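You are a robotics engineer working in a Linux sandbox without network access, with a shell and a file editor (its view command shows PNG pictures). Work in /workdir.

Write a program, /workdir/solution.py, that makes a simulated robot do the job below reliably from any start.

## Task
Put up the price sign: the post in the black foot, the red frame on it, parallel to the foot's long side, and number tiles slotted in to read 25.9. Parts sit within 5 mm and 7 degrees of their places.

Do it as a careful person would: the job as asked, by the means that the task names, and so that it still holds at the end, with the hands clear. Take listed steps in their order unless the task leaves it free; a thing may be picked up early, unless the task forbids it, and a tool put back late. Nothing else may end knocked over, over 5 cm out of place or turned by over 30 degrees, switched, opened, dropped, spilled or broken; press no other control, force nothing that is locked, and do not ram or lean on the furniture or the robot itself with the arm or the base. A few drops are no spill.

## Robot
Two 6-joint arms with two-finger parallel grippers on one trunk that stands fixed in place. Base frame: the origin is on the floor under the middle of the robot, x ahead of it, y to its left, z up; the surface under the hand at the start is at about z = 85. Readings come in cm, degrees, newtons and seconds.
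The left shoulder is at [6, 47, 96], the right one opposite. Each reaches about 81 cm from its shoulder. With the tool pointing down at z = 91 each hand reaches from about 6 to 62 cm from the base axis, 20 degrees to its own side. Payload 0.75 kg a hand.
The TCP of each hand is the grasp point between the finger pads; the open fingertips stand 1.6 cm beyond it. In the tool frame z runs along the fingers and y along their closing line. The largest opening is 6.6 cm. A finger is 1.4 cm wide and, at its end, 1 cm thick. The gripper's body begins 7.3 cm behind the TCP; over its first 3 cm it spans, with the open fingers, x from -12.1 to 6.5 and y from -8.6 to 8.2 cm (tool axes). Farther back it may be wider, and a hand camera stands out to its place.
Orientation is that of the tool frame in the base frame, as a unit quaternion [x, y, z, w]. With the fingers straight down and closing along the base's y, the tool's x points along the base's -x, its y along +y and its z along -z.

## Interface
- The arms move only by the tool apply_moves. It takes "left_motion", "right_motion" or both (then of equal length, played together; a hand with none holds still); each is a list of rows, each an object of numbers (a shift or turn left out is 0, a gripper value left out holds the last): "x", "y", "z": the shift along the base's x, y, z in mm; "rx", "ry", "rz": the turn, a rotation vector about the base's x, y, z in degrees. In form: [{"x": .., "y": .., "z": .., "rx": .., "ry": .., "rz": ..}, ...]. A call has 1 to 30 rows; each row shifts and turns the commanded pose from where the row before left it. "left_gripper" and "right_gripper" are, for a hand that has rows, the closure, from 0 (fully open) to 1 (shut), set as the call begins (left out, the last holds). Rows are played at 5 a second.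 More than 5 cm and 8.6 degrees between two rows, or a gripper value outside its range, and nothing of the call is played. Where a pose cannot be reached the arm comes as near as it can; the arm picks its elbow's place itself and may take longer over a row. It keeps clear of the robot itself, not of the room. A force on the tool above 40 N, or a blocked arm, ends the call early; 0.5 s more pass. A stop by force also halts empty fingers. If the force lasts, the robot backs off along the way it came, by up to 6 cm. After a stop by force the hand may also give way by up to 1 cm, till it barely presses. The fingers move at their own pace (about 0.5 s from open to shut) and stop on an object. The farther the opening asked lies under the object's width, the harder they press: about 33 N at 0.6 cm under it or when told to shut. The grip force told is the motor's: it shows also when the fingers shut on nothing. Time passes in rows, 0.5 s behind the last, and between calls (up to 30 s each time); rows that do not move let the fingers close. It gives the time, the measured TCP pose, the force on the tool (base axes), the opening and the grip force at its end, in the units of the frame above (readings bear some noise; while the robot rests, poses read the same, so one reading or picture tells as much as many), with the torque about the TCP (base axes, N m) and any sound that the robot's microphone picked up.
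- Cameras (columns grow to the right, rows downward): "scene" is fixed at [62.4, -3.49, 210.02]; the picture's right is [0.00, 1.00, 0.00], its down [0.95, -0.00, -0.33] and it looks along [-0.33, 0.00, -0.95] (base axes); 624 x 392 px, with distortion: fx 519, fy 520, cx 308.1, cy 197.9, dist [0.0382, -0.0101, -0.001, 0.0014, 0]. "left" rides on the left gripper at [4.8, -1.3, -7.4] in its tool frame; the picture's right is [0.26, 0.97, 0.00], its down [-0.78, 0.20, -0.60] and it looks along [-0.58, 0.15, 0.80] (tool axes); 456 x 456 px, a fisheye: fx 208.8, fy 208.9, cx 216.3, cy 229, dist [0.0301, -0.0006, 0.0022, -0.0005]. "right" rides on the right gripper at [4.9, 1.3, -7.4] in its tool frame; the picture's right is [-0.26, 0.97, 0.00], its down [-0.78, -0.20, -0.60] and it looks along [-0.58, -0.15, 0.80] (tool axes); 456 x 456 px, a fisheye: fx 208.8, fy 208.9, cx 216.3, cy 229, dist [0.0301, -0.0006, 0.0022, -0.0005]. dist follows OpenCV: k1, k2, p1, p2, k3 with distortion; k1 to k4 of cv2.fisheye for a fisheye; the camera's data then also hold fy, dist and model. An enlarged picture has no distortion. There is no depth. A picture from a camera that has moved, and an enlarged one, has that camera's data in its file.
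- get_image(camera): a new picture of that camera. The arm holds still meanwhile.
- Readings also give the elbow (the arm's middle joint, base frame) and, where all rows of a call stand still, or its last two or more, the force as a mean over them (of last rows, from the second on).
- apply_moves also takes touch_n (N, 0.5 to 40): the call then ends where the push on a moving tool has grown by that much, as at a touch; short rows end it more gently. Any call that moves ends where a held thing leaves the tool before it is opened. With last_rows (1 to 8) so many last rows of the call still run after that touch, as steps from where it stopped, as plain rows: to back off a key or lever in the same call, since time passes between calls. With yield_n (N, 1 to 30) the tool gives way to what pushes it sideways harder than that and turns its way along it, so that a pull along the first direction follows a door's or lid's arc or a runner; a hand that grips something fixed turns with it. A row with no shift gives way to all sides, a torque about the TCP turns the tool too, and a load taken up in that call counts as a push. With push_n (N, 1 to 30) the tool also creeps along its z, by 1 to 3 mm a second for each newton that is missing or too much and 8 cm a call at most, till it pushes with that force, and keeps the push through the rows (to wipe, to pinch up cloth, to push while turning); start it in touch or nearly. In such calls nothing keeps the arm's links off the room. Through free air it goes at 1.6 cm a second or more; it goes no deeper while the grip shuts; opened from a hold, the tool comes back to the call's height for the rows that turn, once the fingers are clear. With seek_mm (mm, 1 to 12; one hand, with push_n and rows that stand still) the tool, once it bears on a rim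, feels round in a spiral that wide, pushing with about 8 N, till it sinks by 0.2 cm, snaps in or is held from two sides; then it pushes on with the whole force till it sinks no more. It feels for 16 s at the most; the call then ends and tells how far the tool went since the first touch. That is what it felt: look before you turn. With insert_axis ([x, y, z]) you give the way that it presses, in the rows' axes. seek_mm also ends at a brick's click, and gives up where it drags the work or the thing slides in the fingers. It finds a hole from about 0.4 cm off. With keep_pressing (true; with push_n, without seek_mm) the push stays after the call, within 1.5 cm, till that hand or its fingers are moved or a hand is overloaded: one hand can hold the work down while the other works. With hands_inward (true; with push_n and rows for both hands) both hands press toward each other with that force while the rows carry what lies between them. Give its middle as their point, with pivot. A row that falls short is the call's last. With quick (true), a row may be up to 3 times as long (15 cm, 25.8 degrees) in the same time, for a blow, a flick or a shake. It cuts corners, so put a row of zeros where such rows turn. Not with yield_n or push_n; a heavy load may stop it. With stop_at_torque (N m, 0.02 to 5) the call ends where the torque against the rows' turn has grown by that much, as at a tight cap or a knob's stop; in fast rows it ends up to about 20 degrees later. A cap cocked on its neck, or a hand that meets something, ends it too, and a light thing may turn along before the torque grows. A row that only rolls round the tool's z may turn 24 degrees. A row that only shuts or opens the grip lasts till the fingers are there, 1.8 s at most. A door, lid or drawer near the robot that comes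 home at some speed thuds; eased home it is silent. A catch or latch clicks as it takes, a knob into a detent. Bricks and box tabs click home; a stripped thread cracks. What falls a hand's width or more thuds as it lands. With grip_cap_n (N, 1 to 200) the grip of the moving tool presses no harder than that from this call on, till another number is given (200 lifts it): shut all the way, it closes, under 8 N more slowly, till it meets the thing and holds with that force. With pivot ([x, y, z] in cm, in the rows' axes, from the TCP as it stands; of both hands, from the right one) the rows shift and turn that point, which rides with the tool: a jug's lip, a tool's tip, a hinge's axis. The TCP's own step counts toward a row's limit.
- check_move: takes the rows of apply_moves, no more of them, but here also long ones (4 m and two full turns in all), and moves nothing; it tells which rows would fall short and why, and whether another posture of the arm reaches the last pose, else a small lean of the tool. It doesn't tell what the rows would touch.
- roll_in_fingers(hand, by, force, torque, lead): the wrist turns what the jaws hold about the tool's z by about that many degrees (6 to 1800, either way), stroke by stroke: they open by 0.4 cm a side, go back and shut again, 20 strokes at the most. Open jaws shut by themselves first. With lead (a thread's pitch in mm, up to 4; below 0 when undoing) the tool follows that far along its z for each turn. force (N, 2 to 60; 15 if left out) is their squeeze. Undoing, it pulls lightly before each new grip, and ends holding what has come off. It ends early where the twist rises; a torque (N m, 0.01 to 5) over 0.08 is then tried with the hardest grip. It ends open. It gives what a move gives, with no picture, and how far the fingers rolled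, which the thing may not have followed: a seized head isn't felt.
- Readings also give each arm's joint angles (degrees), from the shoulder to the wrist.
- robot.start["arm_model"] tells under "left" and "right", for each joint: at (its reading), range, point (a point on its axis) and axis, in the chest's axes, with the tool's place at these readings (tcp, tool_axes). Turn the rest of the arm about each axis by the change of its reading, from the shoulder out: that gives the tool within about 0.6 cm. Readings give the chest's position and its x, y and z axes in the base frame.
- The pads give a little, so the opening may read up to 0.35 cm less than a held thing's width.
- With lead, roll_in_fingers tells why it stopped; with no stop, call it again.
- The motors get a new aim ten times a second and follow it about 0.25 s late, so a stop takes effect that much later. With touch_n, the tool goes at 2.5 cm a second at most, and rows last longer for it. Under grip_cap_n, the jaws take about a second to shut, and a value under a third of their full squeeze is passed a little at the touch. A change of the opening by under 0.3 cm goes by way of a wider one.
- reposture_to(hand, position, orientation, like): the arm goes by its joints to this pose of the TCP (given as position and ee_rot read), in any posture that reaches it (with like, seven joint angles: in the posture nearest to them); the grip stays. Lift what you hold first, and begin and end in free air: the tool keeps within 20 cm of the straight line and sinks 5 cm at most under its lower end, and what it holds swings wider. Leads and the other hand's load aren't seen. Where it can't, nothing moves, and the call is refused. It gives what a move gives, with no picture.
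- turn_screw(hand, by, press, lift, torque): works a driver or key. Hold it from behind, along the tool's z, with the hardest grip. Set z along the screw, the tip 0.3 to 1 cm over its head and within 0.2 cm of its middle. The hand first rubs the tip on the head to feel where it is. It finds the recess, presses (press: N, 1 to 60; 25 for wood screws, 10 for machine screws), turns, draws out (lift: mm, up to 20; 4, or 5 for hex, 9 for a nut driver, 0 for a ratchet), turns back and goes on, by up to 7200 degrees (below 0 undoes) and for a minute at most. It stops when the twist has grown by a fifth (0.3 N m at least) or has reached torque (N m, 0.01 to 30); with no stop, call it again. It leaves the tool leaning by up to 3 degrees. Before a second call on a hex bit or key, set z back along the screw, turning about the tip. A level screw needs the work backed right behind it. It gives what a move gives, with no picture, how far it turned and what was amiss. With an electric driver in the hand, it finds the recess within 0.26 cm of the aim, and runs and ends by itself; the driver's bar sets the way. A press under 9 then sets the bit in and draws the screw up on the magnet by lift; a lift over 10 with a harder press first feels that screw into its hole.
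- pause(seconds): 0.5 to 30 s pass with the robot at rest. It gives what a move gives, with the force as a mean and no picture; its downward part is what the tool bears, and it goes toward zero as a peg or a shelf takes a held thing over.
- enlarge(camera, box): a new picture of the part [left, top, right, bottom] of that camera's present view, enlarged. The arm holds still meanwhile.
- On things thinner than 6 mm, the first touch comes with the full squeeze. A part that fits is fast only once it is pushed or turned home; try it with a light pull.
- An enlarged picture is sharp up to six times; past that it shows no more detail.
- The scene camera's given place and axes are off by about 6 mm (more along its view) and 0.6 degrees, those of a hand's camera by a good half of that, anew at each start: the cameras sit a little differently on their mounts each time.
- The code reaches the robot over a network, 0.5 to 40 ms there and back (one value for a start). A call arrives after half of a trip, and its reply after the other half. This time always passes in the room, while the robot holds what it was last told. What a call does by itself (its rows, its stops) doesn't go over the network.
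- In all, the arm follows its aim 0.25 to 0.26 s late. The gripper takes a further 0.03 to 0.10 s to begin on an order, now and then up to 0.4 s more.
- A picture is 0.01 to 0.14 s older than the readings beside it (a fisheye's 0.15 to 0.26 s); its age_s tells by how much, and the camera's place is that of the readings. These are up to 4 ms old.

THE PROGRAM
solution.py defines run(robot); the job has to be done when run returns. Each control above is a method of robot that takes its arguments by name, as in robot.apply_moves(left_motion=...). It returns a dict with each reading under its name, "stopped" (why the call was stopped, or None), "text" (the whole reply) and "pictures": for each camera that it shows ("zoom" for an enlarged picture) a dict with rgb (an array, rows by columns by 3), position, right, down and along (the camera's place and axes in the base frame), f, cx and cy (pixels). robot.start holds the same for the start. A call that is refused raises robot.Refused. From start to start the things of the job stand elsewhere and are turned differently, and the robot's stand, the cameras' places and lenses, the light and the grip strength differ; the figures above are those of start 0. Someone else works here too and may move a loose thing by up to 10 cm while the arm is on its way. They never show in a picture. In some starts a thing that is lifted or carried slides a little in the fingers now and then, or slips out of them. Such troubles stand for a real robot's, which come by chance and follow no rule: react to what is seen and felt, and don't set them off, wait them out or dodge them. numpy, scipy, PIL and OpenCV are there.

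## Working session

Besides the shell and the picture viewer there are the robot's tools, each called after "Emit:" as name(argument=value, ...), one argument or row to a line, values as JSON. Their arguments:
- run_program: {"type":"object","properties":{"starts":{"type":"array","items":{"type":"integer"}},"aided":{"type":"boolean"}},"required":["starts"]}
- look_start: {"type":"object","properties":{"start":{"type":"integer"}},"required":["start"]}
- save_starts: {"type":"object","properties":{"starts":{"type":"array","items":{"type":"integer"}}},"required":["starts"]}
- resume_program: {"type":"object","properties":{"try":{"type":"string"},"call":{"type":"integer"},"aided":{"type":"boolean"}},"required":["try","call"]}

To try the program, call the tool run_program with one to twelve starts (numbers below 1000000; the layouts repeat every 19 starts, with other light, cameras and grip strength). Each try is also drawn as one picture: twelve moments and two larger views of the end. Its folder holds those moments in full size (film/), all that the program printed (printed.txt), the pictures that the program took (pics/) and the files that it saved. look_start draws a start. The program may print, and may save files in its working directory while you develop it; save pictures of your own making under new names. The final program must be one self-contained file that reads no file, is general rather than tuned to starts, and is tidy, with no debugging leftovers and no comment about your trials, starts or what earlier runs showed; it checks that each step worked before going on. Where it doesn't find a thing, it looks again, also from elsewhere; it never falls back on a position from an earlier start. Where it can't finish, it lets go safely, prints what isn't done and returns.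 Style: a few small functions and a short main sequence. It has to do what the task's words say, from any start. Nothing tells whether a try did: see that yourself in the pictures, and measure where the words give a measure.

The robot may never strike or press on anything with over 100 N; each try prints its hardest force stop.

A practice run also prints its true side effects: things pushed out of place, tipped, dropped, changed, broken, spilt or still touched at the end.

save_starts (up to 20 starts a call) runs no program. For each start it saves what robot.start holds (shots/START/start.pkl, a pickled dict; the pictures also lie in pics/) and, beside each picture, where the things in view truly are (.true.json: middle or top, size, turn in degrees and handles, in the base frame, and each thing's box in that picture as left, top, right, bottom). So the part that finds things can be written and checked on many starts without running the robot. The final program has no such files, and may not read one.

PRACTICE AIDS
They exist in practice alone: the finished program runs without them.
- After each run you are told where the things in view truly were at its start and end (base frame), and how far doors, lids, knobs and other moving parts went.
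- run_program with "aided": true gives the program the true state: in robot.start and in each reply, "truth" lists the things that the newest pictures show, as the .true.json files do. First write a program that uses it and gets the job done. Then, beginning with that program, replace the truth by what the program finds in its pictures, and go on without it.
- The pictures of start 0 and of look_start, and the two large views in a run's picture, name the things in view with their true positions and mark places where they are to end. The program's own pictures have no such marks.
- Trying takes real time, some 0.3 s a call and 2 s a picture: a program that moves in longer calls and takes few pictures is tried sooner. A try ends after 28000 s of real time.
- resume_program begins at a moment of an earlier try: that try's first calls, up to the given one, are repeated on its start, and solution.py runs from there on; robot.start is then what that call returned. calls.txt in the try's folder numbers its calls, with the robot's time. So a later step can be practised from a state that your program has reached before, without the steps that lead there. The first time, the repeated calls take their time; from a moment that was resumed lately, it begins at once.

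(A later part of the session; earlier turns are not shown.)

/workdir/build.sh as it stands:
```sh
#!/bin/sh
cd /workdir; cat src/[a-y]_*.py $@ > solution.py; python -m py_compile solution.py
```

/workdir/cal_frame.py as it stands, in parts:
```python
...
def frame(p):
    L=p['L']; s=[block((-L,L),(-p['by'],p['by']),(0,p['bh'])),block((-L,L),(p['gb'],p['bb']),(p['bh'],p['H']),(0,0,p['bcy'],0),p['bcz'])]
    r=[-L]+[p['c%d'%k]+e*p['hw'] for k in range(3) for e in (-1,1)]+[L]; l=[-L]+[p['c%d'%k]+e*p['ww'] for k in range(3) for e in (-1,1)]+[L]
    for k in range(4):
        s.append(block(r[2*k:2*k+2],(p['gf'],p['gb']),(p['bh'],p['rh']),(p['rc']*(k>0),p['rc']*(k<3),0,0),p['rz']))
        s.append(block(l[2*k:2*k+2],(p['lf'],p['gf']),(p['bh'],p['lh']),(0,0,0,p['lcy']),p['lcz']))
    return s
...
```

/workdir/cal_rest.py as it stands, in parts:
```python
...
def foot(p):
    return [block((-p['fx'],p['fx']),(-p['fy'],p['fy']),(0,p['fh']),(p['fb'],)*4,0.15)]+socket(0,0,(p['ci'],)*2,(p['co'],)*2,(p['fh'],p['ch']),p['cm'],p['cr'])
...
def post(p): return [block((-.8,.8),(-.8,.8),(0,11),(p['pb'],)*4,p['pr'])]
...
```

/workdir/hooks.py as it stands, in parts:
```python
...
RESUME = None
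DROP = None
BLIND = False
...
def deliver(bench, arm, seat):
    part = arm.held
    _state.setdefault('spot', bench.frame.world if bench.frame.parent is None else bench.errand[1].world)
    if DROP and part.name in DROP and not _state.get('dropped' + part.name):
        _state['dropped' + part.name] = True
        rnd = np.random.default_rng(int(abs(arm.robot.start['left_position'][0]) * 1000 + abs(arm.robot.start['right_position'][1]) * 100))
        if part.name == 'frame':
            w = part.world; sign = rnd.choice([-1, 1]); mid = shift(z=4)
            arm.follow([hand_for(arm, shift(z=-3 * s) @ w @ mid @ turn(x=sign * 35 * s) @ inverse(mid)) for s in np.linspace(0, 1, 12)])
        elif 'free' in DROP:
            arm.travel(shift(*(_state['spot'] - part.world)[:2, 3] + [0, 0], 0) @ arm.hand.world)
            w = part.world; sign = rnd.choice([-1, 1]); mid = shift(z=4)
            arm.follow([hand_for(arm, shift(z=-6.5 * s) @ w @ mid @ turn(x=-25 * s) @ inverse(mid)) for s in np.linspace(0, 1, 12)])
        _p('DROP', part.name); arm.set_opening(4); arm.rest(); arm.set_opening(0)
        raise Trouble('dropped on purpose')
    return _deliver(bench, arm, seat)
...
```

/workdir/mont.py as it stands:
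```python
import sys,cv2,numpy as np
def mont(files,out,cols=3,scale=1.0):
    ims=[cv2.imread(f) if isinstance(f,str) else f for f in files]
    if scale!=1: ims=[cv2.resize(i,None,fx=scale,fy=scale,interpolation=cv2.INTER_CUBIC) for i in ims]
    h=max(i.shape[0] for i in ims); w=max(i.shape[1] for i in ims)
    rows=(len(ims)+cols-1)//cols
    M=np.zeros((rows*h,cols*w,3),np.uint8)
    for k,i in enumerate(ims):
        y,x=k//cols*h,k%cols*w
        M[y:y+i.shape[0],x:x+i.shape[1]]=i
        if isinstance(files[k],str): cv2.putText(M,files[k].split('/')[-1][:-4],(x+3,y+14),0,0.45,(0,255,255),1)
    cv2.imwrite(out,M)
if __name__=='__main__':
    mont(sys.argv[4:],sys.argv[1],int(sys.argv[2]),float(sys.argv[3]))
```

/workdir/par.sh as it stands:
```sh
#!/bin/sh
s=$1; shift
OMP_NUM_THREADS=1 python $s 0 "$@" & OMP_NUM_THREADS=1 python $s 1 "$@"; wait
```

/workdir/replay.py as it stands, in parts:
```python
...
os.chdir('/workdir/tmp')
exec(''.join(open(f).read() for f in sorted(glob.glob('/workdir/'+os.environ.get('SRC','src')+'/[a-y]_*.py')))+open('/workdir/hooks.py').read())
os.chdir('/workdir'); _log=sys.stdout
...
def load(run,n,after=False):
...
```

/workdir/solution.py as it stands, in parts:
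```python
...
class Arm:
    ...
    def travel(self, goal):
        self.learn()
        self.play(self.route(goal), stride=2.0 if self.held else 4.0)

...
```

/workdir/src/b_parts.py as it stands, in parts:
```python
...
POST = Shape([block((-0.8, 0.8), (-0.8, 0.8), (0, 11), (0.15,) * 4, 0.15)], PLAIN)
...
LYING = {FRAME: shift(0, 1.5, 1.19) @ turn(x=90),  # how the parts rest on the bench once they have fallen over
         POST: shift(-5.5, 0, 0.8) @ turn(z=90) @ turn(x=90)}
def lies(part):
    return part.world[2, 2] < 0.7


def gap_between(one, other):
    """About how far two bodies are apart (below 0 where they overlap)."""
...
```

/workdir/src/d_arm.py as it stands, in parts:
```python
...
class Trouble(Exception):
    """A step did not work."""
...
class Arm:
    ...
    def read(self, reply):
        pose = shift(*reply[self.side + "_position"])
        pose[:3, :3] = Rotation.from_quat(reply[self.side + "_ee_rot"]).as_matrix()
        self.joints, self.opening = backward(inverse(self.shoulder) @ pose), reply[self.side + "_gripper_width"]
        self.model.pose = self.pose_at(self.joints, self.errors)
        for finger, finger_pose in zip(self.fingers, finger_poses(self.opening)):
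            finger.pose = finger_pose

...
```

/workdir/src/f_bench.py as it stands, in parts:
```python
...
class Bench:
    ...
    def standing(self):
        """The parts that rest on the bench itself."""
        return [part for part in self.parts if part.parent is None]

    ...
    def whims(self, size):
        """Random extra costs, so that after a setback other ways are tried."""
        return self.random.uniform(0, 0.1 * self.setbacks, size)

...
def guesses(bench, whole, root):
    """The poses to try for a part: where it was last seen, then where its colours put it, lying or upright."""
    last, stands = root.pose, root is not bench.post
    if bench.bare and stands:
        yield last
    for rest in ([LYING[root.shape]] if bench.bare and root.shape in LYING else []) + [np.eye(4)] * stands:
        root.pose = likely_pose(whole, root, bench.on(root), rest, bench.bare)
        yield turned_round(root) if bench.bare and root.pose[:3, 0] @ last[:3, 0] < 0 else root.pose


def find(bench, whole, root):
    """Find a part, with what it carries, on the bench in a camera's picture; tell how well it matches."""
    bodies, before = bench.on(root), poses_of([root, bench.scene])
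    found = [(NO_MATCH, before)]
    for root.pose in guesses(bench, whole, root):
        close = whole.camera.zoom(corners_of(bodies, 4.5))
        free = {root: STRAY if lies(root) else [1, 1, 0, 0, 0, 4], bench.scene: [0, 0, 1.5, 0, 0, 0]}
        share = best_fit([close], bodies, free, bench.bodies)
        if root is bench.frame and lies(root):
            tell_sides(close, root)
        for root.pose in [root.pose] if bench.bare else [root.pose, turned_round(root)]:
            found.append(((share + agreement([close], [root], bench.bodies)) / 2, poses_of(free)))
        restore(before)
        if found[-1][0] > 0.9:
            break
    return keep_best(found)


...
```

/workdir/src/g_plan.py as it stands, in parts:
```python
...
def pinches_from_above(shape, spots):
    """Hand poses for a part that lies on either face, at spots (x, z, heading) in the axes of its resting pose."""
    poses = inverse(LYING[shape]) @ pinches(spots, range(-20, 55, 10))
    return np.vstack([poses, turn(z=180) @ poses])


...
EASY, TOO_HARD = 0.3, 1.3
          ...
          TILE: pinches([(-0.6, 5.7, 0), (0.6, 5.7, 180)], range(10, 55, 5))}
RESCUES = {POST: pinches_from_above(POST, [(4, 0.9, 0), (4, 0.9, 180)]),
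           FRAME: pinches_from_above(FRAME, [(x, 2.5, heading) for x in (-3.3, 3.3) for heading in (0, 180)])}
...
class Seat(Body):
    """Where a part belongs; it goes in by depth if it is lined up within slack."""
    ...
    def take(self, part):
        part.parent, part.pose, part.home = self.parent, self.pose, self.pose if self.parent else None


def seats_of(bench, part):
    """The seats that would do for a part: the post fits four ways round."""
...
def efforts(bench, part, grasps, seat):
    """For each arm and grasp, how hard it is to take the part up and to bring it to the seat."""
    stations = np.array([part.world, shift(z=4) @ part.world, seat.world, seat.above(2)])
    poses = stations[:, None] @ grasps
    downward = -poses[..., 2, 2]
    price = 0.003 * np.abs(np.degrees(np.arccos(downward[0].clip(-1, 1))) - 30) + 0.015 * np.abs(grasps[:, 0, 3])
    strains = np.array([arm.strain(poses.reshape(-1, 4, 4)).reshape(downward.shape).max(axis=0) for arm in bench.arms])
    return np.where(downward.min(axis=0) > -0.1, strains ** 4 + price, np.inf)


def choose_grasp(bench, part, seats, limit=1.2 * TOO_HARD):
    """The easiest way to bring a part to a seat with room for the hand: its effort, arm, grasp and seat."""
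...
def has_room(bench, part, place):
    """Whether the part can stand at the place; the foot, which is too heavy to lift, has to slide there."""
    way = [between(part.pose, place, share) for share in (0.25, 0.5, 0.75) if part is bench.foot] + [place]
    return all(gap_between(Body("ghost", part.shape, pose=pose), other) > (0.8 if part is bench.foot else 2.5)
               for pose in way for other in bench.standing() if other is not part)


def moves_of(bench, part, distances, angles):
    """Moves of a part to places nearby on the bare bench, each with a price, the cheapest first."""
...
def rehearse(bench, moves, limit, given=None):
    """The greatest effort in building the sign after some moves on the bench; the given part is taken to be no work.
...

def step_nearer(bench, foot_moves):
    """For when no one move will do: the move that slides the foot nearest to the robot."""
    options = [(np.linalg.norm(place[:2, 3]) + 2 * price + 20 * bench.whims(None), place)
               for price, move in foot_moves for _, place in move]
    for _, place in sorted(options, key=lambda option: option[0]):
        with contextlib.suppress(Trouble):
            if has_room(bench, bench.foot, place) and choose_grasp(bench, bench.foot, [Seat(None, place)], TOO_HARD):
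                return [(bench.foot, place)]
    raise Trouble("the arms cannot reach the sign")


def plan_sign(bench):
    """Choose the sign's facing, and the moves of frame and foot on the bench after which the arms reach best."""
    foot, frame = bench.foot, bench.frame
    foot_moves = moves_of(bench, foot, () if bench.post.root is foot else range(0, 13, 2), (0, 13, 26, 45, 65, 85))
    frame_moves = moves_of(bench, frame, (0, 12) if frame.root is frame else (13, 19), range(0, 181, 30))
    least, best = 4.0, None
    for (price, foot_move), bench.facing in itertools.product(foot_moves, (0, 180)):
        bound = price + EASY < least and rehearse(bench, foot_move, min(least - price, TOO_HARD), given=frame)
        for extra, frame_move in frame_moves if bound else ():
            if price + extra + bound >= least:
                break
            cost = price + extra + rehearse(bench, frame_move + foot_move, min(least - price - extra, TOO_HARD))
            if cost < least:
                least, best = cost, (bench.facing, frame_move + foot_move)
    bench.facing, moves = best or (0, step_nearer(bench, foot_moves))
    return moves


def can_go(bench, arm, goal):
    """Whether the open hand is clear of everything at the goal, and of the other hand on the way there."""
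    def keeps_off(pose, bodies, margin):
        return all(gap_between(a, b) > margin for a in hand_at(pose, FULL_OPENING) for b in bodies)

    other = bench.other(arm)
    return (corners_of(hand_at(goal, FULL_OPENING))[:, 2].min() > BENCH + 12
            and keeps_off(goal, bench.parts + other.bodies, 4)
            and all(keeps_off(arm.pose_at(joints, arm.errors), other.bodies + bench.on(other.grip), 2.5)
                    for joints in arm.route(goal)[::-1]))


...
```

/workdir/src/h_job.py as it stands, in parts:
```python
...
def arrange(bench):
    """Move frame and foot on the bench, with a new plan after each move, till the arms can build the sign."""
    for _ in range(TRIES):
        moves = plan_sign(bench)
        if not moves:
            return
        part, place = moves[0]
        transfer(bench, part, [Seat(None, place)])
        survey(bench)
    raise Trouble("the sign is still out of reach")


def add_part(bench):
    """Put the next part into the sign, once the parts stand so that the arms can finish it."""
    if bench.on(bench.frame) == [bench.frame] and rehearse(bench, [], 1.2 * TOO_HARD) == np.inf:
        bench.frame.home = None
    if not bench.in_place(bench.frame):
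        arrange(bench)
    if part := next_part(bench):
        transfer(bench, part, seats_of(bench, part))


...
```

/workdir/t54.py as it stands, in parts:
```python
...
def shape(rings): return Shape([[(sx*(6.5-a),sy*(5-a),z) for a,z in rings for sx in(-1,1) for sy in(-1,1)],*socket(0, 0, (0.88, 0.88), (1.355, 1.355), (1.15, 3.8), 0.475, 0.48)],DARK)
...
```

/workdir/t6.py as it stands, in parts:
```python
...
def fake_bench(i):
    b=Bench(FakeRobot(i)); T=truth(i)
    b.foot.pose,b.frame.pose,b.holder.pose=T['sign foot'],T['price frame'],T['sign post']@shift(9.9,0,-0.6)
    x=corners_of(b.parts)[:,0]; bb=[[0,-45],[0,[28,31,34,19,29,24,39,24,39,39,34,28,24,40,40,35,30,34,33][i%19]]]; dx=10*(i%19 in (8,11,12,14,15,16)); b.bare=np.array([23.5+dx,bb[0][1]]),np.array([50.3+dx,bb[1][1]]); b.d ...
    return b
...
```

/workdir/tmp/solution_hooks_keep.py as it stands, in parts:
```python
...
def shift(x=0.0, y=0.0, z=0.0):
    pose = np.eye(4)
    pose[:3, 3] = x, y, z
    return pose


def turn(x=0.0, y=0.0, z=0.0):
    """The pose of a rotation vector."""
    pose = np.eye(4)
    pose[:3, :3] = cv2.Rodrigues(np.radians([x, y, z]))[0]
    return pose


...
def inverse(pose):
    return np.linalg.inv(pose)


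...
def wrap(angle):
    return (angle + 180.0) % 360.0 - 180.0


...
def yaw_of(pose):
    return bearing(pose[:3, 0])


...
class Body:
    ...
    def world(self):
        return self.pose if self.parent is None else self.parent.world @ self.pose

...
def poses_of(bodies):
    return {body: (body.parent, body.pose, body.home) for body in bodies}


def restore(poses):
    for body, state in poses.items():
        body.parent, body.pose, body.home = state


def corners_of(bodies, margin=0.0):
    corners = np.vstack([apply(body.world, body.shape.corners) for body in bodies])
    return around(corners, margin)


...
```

```bash
cd /workdir; grep -n -B3 -A12 "left the tool" runs/031_start100/log.txt | cut -c1-200 | head -60; grep -c . /dev/null; for d in runs/03[018]* runs/04[1-5]*; do awk -v d=$d '/ load /{ if (match($0,/grip \[[^]]*\]/)) { s=substr($0,RSTART+6,RLENGTH-7); split(s,a," "); m=(a[1]^2+a[3]^2)^.5; if (m>0.6 || a[5]^2>25) print d,$3,$5,s } }' $d/log.txt; done | awk '!s[$1 $3]++' | head -40
```

```text
50-[230 437s] s026 load tile off [-0.00 -0.26  1.26 -0.40 -0.05  0.30] grip [-0.01 -0.00  0.27 -0.04  0.67 -0.02] 85/86/61/90 37/63/57/71 true-est [ 0.15 -0.01 -0.89] yaw -0 tilts 2 0
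51-[238 458s]   press (-0.18 -0.00 5.19|3) (-0.15 -0.09 4.20|3) (-0.16 -0.00 2.75|1) (-0.15 -0.03 1.85|3) (-0.37 -0.04 0.89|4) (-0.57 -0.24 0.82|8)
52-[239 461s] TROUBLE the tile does not go in
53:[244 472s] TEXT stopped in row 11 (right hand): the held thing left the tool; the commanded pose is now the measured one ['heard: thud, thud', 'stopped in row 11 (right hand): the held thing left t
54:[244 472s] TROUBLE the right arm stopped: stopped in row 11 (right hand): the held thing left the tool; the commanded pose is now the measured one
55-[244 472s] s027 survey ('foot', [31.1, -1.4], 172) ('frame', [31.1, -1.6], 171) ('holder', [38.5, -28.1], -86) [ 22.40 -40.28  49.60  26.80]
56-[251 479s] s028 survey ('foot', [31.2, -1.4], 172) ('frame', [31.2, -1.5], 171) ('holder', [38.5, -28.1], -86) [ 22.40 -40.28  49.60  26.80]
57-[251 479s] GRASP tile right x 0.6 heading -180 tilt 50 strain 0.05
58-[256 493s] s029 look right holder [-0.00  0.27 -0.04  0.04  0.14  0.11] 76/56
59-[260 500s] s030 look right holder [-0.01  0.22  0.06  0.06  0.10 -0.00] 76/68
60-[263 508s] TROUBLE the fingers missed the tile
61-[271 518s] s031 survey ('foot', [31.2, -1.4], 172) ('frame', [31.2, -1.5], 171) ('holder', [38.5, -28.1], -86) [ 22.40 -40.28  49.60  26.80]
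62-[271 518s] GRASP tile right x 0.6 heading -180 tilt 50 strain 0.05
63-[276 532s] s032 look right holder [-0.02  0.23 -0.02  0.04  0.17  0.15] 76/55
64-[280 538s] s033 look right holder [-0.02  0.18  0.03  0.04  0.15  0.06] 74/64
65-[283 546s] TROUBLE the fingers missed the tile
66-[291 557s] s034 survey ('foot', [31.2, -1.4], 172) ('frame', [31.2, -1.5], 171) ('holder', [38.5, -28.1], -86) [ 22.40 -40.28  49.60  26.80]
0
runs/030_start12 s021 tile  0.35 -0.01  0.49 -0.69  0.41 -0.20
runs/030_start13 s028 tile  0.37  0.01  0.72 -0.98 -3.23  0.12
runs/030_start21 s017 frame -0.02  0.01  0.31  0.35  6.54 -0.24
runs/030_start21 s022 tile  0.55 -0.01  0.39  0.04  1.85 -0.72
runs/030_start24 s031 tile  0.48  0.01  1.16 -0.07 -4.05 -0.09
runs/030_start27 s019 frame  0.17 -0.02 -0.13  0.39 -5.36 -0.07
runs/030_start27 s027 tile  0.63 -0.01  0.84 -0.46  3.00  0.15
runs/031_start101 s038 tile  0.20  0.00  0.66 -0.13  0.92  0.04
runs/031_start103 s027 frame  0.33  0.01  0.09  0.05 -8.40  0.37
runs/038_start117 s018 frame  0.87 -0.02  0.72 -0.66  1.47  1.42
runs/038_start117 s027 tile  0.48  0.01  0.90 -0.53  0.93  0.17
runs/038_start118 s038 tile  0.94  0.02  0.58 -0.06 -3.86  0.05
runs/038_start122 s017 post  0.56  0.01  0.25 -0.22 -3.78  0.17
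runs/038_start122 s022 frame -0.16 -0.01 -0.79 -0.35 -2.19 -0.21
runs/038_start126 s017 frame  1.69  0.00  0.47  0.86  7.09 -1.08
runs/038_start127 s033 tile  0.29  0.00  0.54  0.06 -1.38  0.61
runs/041_start121 s030 tile  0.42 -0.01  0.79  0.39  2.08 -0.39
runs/041_start126 s032 tile  0.53 -0.01  1.09 -0.38  2.20  0.49
runs/041_start128 s034 tile  0.58 -0.01  0.67 -0.68  2.58  0.07
runs/041_start131 s017 post  0.63  0.01  0.56 -0.39 -1.18  0.12
runs/041_start131 s032 tile  0.30 -0.01  0.52  0.08  0.72  0.09
runs/041_start133 s017 frame  0.35  0.01  0.72 -0.47  0.64 -0.20
runs/041_start133 s024 tile  0.54 -0.01  0.74 -0.76  5.20  0.23
runs/041_start135 s029 tile  0.44  0.01  0.42 -0.52  0.48  0.10
runs/041_start136 s032 tile  0.37  0.01  0.78 -0.45  0.24  0.19
runs/042_start139 s024 post  0.41  0.02  0.48  0.30 -2.51  0.33
runs/042_start139 s039 tile  0.31  0.02  0.53 -1.26 -0.44 -0.40
runs/043_start151 s034 tile  0.21 -0.01  0.57 -0.12  1.76  0.18
runs/043_start156 s026 frame  0.20  0.04  0.40  0.73  5.51 -0.07
runs/044_start156 s019 post  0.95 -0.01  1.53 -0.05 -1.75  0.26
runs/044_start168 s033 tile  0.56 -0.01  0.48 -0.45  0.80  0.06
runs/045_start170 s034 tile  0.61  0.00  0.85 -0.13  0.43  0.47
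runs/045_start173 s023 tile  0.60 -0.01  0.82 -0.74  0.30  0.00
runs/045_start175 s022 frame 0.10 0.03 0.20 0.78 7.09 0.09
runs/045_start185 s042 tile  0.70 -0.01  0.96  0.13 -0.36  0.03
```

```bash
cd /workdir; cat devlib.py | head -30; cat > t57.py <<'E'
"""python t57.py PART post|frame K : how many fallen parts the planner can deal with"""
from t6 import *
kind,K=sys.argv[2],int(sys.argv[3]); only=list(map(int,sys.argv[4:]))
def desc(moves): return [(p.name,(pl-p.world)[:2,3].round().astype(int).tolist(),round(wrap(yaw_of(pl@inverse(p.world))))) for p,pl in moves]
tot=[]
for i in (only or list(range(19)))[int(sys.argv[1])::2]:
    b=fake_bench(i); rnd=np.random.default_rng(i)
    for p,pl in plan_sign(b): p.pose=pl
    part=b.post if kind=='post' else b.frame
    src=part.world[:2,3]
    if kind=='frame': choose_grasp(b,b.post,seats_of(b,b.post))[3].take(b.post)
    base=poses_of(b.parts); facing=b.facing; n=0; outs=[]
    while n<K:
        restore(base); b.facing=facing; s=rnd.uniform(0,1); xy=src+(b.foot.pose[:2,3]-src)*s*0.6+rnd.normal(size=2)*6
        part.parent,part.home=None,None; part.pose=shift(*xy,85)@turn(z=rnd.uniform(0,360))@LYING[part.shape]@turn(z=180*rnd.integers(2))
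        c=corners_of([part])[:,:2]
        if (c<b.bare[0]).any() or (c>b.bare[1]).any() or min(gap_between(part,o) for o in b.parts if o is not part)<0.05: continue
        n+=1; log=[]; t=time.time(); gap=min(gap_between(part,o) for o in b.parts if o is not part)
        try:
            for _ in range(4):
                moves=plan_sign(b)
                if not moves: break
                log+=desc(moves[:1]); p,pl=moves[0]; p.pose=pl
            res='ok' if not moves else 'LOOP'
        except Trouble as e: res='FAIL'
        outs.append(res)
        if res!='ok' or os.environ.get('V'): print(i,xy.round(),'gap %.1f'%gap,res,'%.0fs'%(time.time()-t),log,flush=True)
    tot+=outs
print(kind,tot.count('ok'),'/',len(tot),flush=True)
E
time timeout 570 ./par.sh t57.py post 2
```

```text
import json,glob,pickle,sys,time,os
exec(''.join(open(f).read() for f in sorted(glob.glob('/workdir/src/[a-y]_*.py'))))
np.set_printoptions(precision=2,suppress=True,linewidth=170)
from mont import mont
def loadpic(path):
    d=json.load(open(path+'.json')); d['rgb']=cv2.imread(path+'.png')[...,::-1].copy(); return d
def truth(i):
    t={x['name']:x for x in json.load(open(f'/workdir/shots/{i}/pics/000_scene.true.json'))['things']}
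    return {n:shift(*x['centre'][:2],x['foot_top_z'][0])@turn(z=x['yaw']) for n,x in t.items() if 'yaw' in x and 'foot_top_z' in x}
def overlay(pic,bodies,hiding=(),scale=2,gamma=0.6):
    im=(255*(pic.rgb[...,::-1]/255.)**gamma).astype(np.uint8)
    im=cv2.resize(im,None,fx=scale,fy=scale,interpolation=cv2.INTER_CUBIC)
    e=Edges(pic,list(bodies),hiding)
    found,st=nearest_peaks(e.evidence(0.6),np.zeros(len(e.owner)),3.0)
    for p,f,s in zip(e.start,found,st):
        c=(0,255,0) if abs(f)<2.5 and s>0.2 else (255,0,255)
        cv2.circle(im,tuple(np.rint(((p+0.5)*scale-0.5)*16).astype(int)),14,c,-1,cv2.LINE_AA,4)
    return im
SHOTS=[*range(19),19,20,33,35,38,57,1000,1001]
1 [ 38. -10.] gap 1.3 LOOP 42s [('foot', [-12, 3], 13), ('foot', [0, -2], 0), ('foot', [0, -2], 0), ('foot', [0, 2], 0)]
0 [38. -6.] gap 1.0 LOOP 53s [('foot', [-6, 0], 0), ('foot', [0, 2], 0), ('foot', [0, -2], 0), ('foot', [0, 2], 0)]
4 [ 39. -10.] gap 0.1 LOOP 28s [('foot', [-6, 0], -85), ('foot', [0, 2], 0), ('foot', [0, 2], 0), ('foot', [0, -2], 0)]
3 [ 39. -19.] gap 2.7 LOOP 67s [('foot', [-7, 3], 85), ('foot', [0, -2], -13), ('foot', [0, 2], 13), ('foot', [0, -2], -13)]
6 [43. -2.] gap 1.3 LOOP 30s [('foot', [-4, 0], 26), ('foot', [0, -4], 0), ('foot', [0, 0], -13), ('foot', [0, 0], 13)]
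9 [35. -3.] gap 0.1 LOOP 35s [('foot', [-4, 0], 13), ('foot', [0, -4], 0), ('foot', [0, -2], 0), ('foot', [0, 2], 0)]
13 [45. -3.] gap 2.3 LOOP 34s [('foot', [-6, 0], 26), ('foot', [0, -2], 13), ('foot', [0, 2], 0), ('foot', [0, -2], 0)]
10 [ 43. -11.] gap 0.8 LOOP 56s [('foot', [-8, 0], -26), ('foot', [0, 2], 0), ('foot', [0, -2], 0), ('foot', [0, 2], 0)]
13 [45. -0.] gap 2.2 LOOP 52s [('foot', [-6, 0], 26), ('foot', [0, -2], 13), ('foot', [0, 2], 0), ('foot', [0, -2], 0)]
post 13 / 18
12 [ 57. -10.] gap 8.5 LOOP 55s [('foot', [-4, 0], 13), ('foot', [0, 4], 0), ('foot', [0, -2], 0), ('foot', [0, 2], 0)]
14 [48.  5.] gap 2.5 LOOP 20s [('foot', [0, -2], 0), ('foot', [0, 4], 13), ('foot', [0, 0], 13), ('foot', [0, 0], -13)]
14 [54. -3.] gap 1.0 LOOP 25s [('foot', [0, -2], 0), ('foot', [0, 4], 13), ('foot', [0, 0], 13), ('foot', [0, 0], -13)]
16 [55. -8.] gap 2.8 LOOP 37s [('foot', [-8, 0], 13), ('foot', [0, 2], 0), ('foot', [0, 2], 0), ('foot', [0, -2], 0)]
18 [47. -4.] gap 3.7 LOOP 46s [('foot', [-7, 3], 85), ('foot', [0, -2], 0), ('foot', [0, 2], 0), ('foot', [0, -2], 0)]
18 [45. -2.] gap 1.0 LOOP 31s [('foot', [-7, 3], 85), ('foot', [0, -2], 0), ('foot', [0, 2], 0), ('foot', [0, -2], 0)]
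post 10 / 20
real	7m59.395s
user	12m15.504s
sys	0m0.506s
```

```bash
cd /workdir; python replay.py 045_start166 29 2>&1 | tail -2; python - <<'E'
import pickle,glob,os,cv2,numpy as np
os.chdir('/workdir')
files=sorted((f for f in glob.glob('runs/045_start166/pics/*.png') if not os.path.basename(f).startswith('000_')),key=lambda f:int(os.path.basename(f).split('_')[0]))
ims=[]
for n in (28,29):
    rec=pickle.load(open(f'runs/045_start166/s{n:03d}.pkl','rb'))
    for r in rec[2]:
        if r[1]: 
            im=cv2.imread(files[r[1]-1]); im=(255*(im/255.)**0.7).astype(np.uint8); ims.append(cv2.resize(im,(800,int(800*im.shape[0]/im.shape[1])),interpolation=cv2.INTER_CUBIC))
h=max(i.shape[0] for i in ims); cv2.imwrite('tmp/a.jpg',np.hstack([np.pad(i,((0,h-i.shape[0]),(0,0),(0,0))) for i in ims]))
E
```

```text
  ret = um.true_divide(
[0 0s] s029 find post left [45.36  4.88 85.90] x [ 0.93 -0.36  0.00] z [0.36 0.93 0.01] 10 [39.6, -11.4, 85.8] 74.0 90
```

View /workdir/tmp/a.jpg

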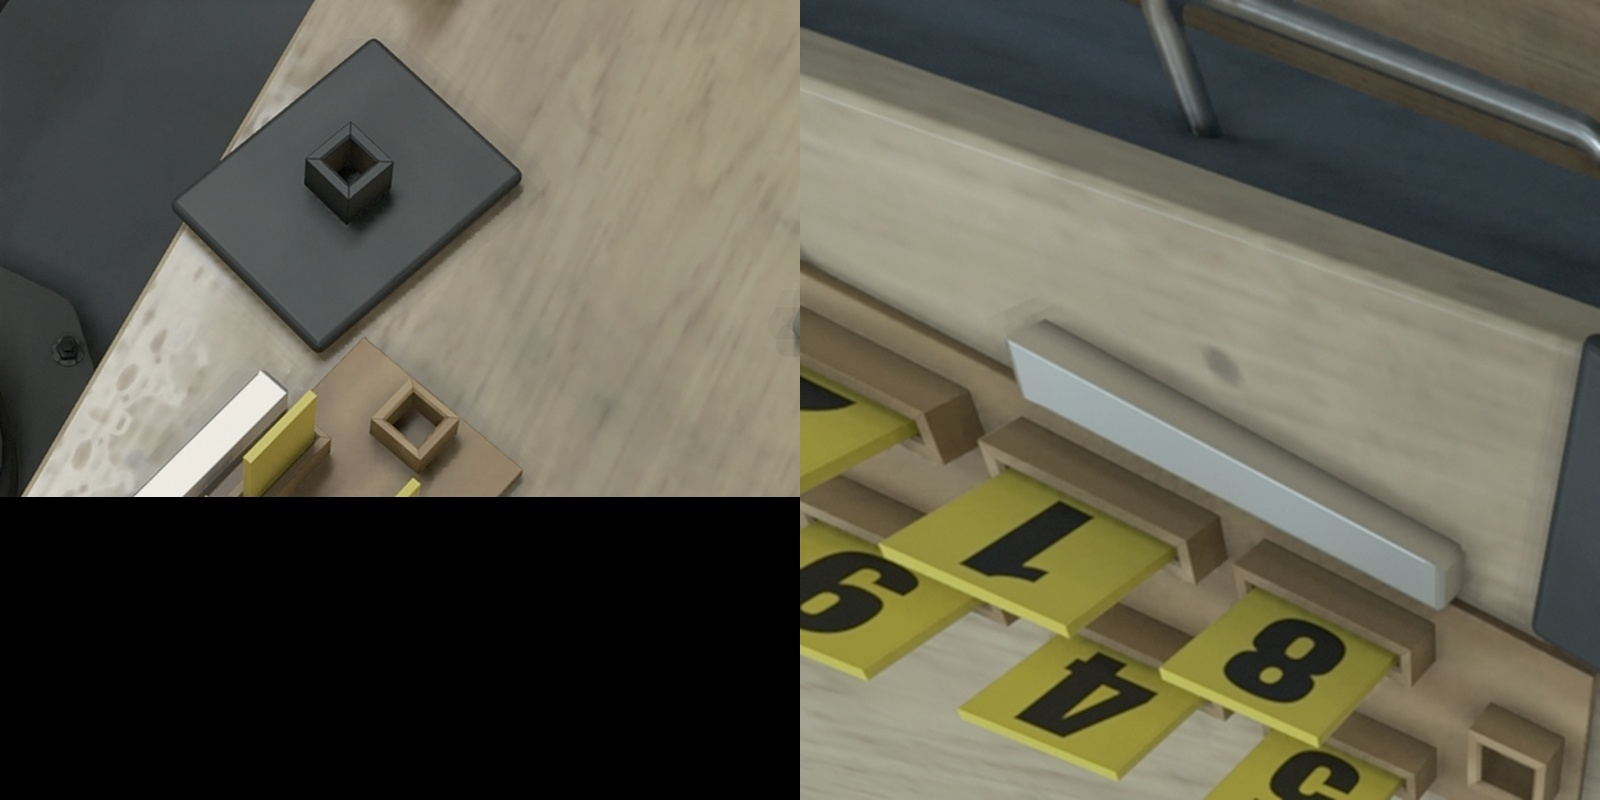

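```bash
cd /workdir; python - <<'E'
p='src/g_plan.py'; s=open(p).read()
s=s.replace("""pinches_from_above(POST, [(4, 0.9, 0), (4, 0.9, 180)]),""","""pinches_from_above(POST, [(x, 1.5, heading) for x in (-4.6, -3, 3, 4.6) for heading in (0, 180)]),""")
s=s.replace("""    price = 0.003 * np.abs(np.degrees(np.arccos(downward[0].clip(-1, 1))) - 30) + 0.015 * np.abs(grasps[:, 0, 3])
""","""    off_middle = np.linalg.norm(grasps[:, :3, 3] - [0, 0, 5.5], axis=1)
    price = 0.003 * np.abs(np.degrees(np.arccos(downward[0].clip(-1, 1))) - 30) + 0.015 * off_middle
""")
old=s[s.index("def step_nearer"):s.index("def can_go")]
new='''def step_nearer(bench, foot_moves):
    """For when no one move will do: the move that slides the foot nearest to the robot."""
    def distance(pose):
        return np.linalg.norm(pose[:2, 3])

    options = [(distance(place) + 2 * price + 20 * bench.whims(None), place) for price, move in foot_moves
               for foot, place in move if distance(place) < distance(foot.pose) - 1.5]
    for _, place in sorted(options, key=lambda option: option[0]):
        with contextlib.suppress(Trouble):
            if has_room(bench, bench.foot, place) and choose_grasp(bench, bench.foot, [Seat(None, place)], TOO_HARD):
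                return [(bench.foot, place)]
    raise Trouble("the arms cannot reach the parts")


def plan_sign(bench):
    """Choose the sign's facing, and the moves of the foot and of a loose part after which the arms reach best."""
    foot, loose = bench.foot, bench.post if lies(bench.post) else bench.frame
    foot_moves = moves_of(bench, foot, () if bench.post.root is foot else range(0, 13, 2), (0, 13, 26, 45, 65, 85))
    loose_moves = moves_of(bench, loose, (0, 12) if loose.root is loose else (13, 19), range(0, 181, 30))
    least, best = 4.0, None
    for (price, foot_move), bench.facing in itertools.product(foot_moves, (0, 180)):
        bound = price + EASY < least and rehearse(bench, foot_move, min(least - price, TOO_HARD), given=loose)
        for extra, loose_move in loose_moves if bound else ():
            if price + extra + bound >= least:
                break
            cost = price + extra + rehearse(bench, loose_move + foot_move, min(least - price - extra, TOO_HARD))
            if cost < least:
                least, best = cost, (bench.facing, loose_move + foot_move)
    bench.facing, moves = best or (0, step_nearer(bench, foot_moves))
    return moves


'''
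s=s.replace(old,new); open(p,'w').write(s)
p='src/h_job.py'; s=open(p).read()
s=s.replace('''        bench.frame.home = None
    if not bench.in_place''','''        bench.frame.home = None
    if lies(bench.post) and rehearse(bench, [], TOO_HARD) == np.inf:
        bench.post.pose = bench.post.pose @ shift(z=11) @ turn(y=180)  # either end goes into the foot
    if not bench.in_place''')
s=s.replace('"""Move frame and foot on the bench, with','"""Move parts on the bench, with')
open(p,'w').write(s)
p='src/f_bench.py'; s=open(p).read()
s=s.replace("""    if bench.bare and stands:
""","""    if bench.bare and (stands or lies(root)):
""")
s=s.replace("""        if root is bench.frame and lies(root):
""","""        if lies(root) and min(gap_between(root, other) for other in bench.standing() if other is not root) < -0.35:
            share = -1.0
        elif root is bench.frame and lies(root):
""")
open(p,'w').write(s)
s=open('t57.py').read()
s=s.replace("        try:\n            for _ in range(4):","        if kind=='post' and rehearse(b,[],TOO_HARD)==np.inf: part.pose=part.pose@shift(z=11)@turn(y=180)\n        try:\n            for _ in range(4):")
open('t57.py','w').write(s)
E
(V=1 ./par.sh t57.py post 2 > tmp/o57 2>&1 &) ; sleep 560; cat tmp/o57
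```

```text
1 [ 38. -10.] gap 1.3 ok 0s []
1 [30. -9.] gap 0.3 ok 0s []
0 [38. -6.] gap 1.0 ok 2s [('foot', [0, 2], 0)]
0 [34. -7.] gap 0.5 ok 0s []
3 [ 29. -23.] gap 2.9 ok 0s []
3 [ 39. -19.] gap 2.7 ok 0s []
2 [ 44. -11.] gap 1.3 ok 0s []
2 [ 27. -18.] gap 2.2 ok 0s []
5 [ 27. -13.] gap 0.3 ok 0s []
5 [ 31. -14.] gap 1.1 ok 0s []
7 [ 29. -22.] gap 2.4 ok 0s []
7 [35. -7.] gap 1.3 ok 0s []
9 [35. -3.] gap 0.1 ok 3s []
9 [ 29. -10.] gap 0.2 ok 0s []
11 [ 54. -17.] gap 2.0 ok 0s []
11 [ 39. -23.] gap 3.4 ok 0s []
13 [45. -3.] gap 2.3 ok 0s []
13 [45. -0.] gap 2.2 FAIL 51s [('foot', [-6, 0], 26)]
15 [39.  5.] gap 2.3 ok 0s []
15 [40.  5.] gap 2.1 ok 0s []
17 [41. -9.] gap 0.2 ok 7s [('post', [-10, -6], 0)]
17 [34.  9.] gap 0.5 ok 0s []
post 17 / 18
4 [ 39. -10.] gap 0.1 ok 86s [('foot', [-6, 0], -85), ('post', [3, 12], 0)]
4 [ 35. -10.] gap 0.3 ok 0s []
6 [39.  4.] gap 1.3 ok 1s []
6 [43. -2.] gap 1.3 ok 4s [('post', [0, -12], -90)]
8 [ 49. -11.] gap 0.2 ok 2s [('foot', [-4, 0], 13)]
8 [52. -8.] gap 4.0 ok 0s []
10 [27. -5.] gap 0.3 ok 1s []
10 [ 43. -11.] gap 0.8 ok 72s [('foot', [-8, 0], -26), ('post', [0, 12], 30)]
12 [ 44. -20.] gap 0.7 ok 0s []
12 [ 57. -10.] gap 8.5 FAIL 122s [('foot', [-4, 0], 13)]
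14 [48.  5.] gap 2.5 ok 0s []
14 [54. -3.] gap 1.0 FAIL 7s []
16 [52. -4.] gap 0.9 ok 0s []
16 [55. -8.] gap 2.8 ok 4s []
18 [47. -4.] gap 3.7 FAIL 122s [('foot', [-7, 3], 85)]
18 [45. -2.] gap 1.0 ok 0s []
post 17 / 20
```

```bash
cd /workdir; python - <<'E'
s=open('hooks.py').read()
s=s.replace("        if part.name == 'frame':\n","        if 'high' in DROP:\n            d = (seat.world - part.world)[:2, 3] * rnd.uniform(0, 0.8)\n            arm.travel(shift(*d, 103 - part.world[2, 3]) @ arm.hand.world)\n        elif part.name == 'frame':\n")
open('hooks.py','w').write(s)
E
./build.sh hooks.py; sed -i "s/^DROP = None/DROP = ('post', 'high')/" solution.py; cp -r src old/src13
```

```text
(no output)
```

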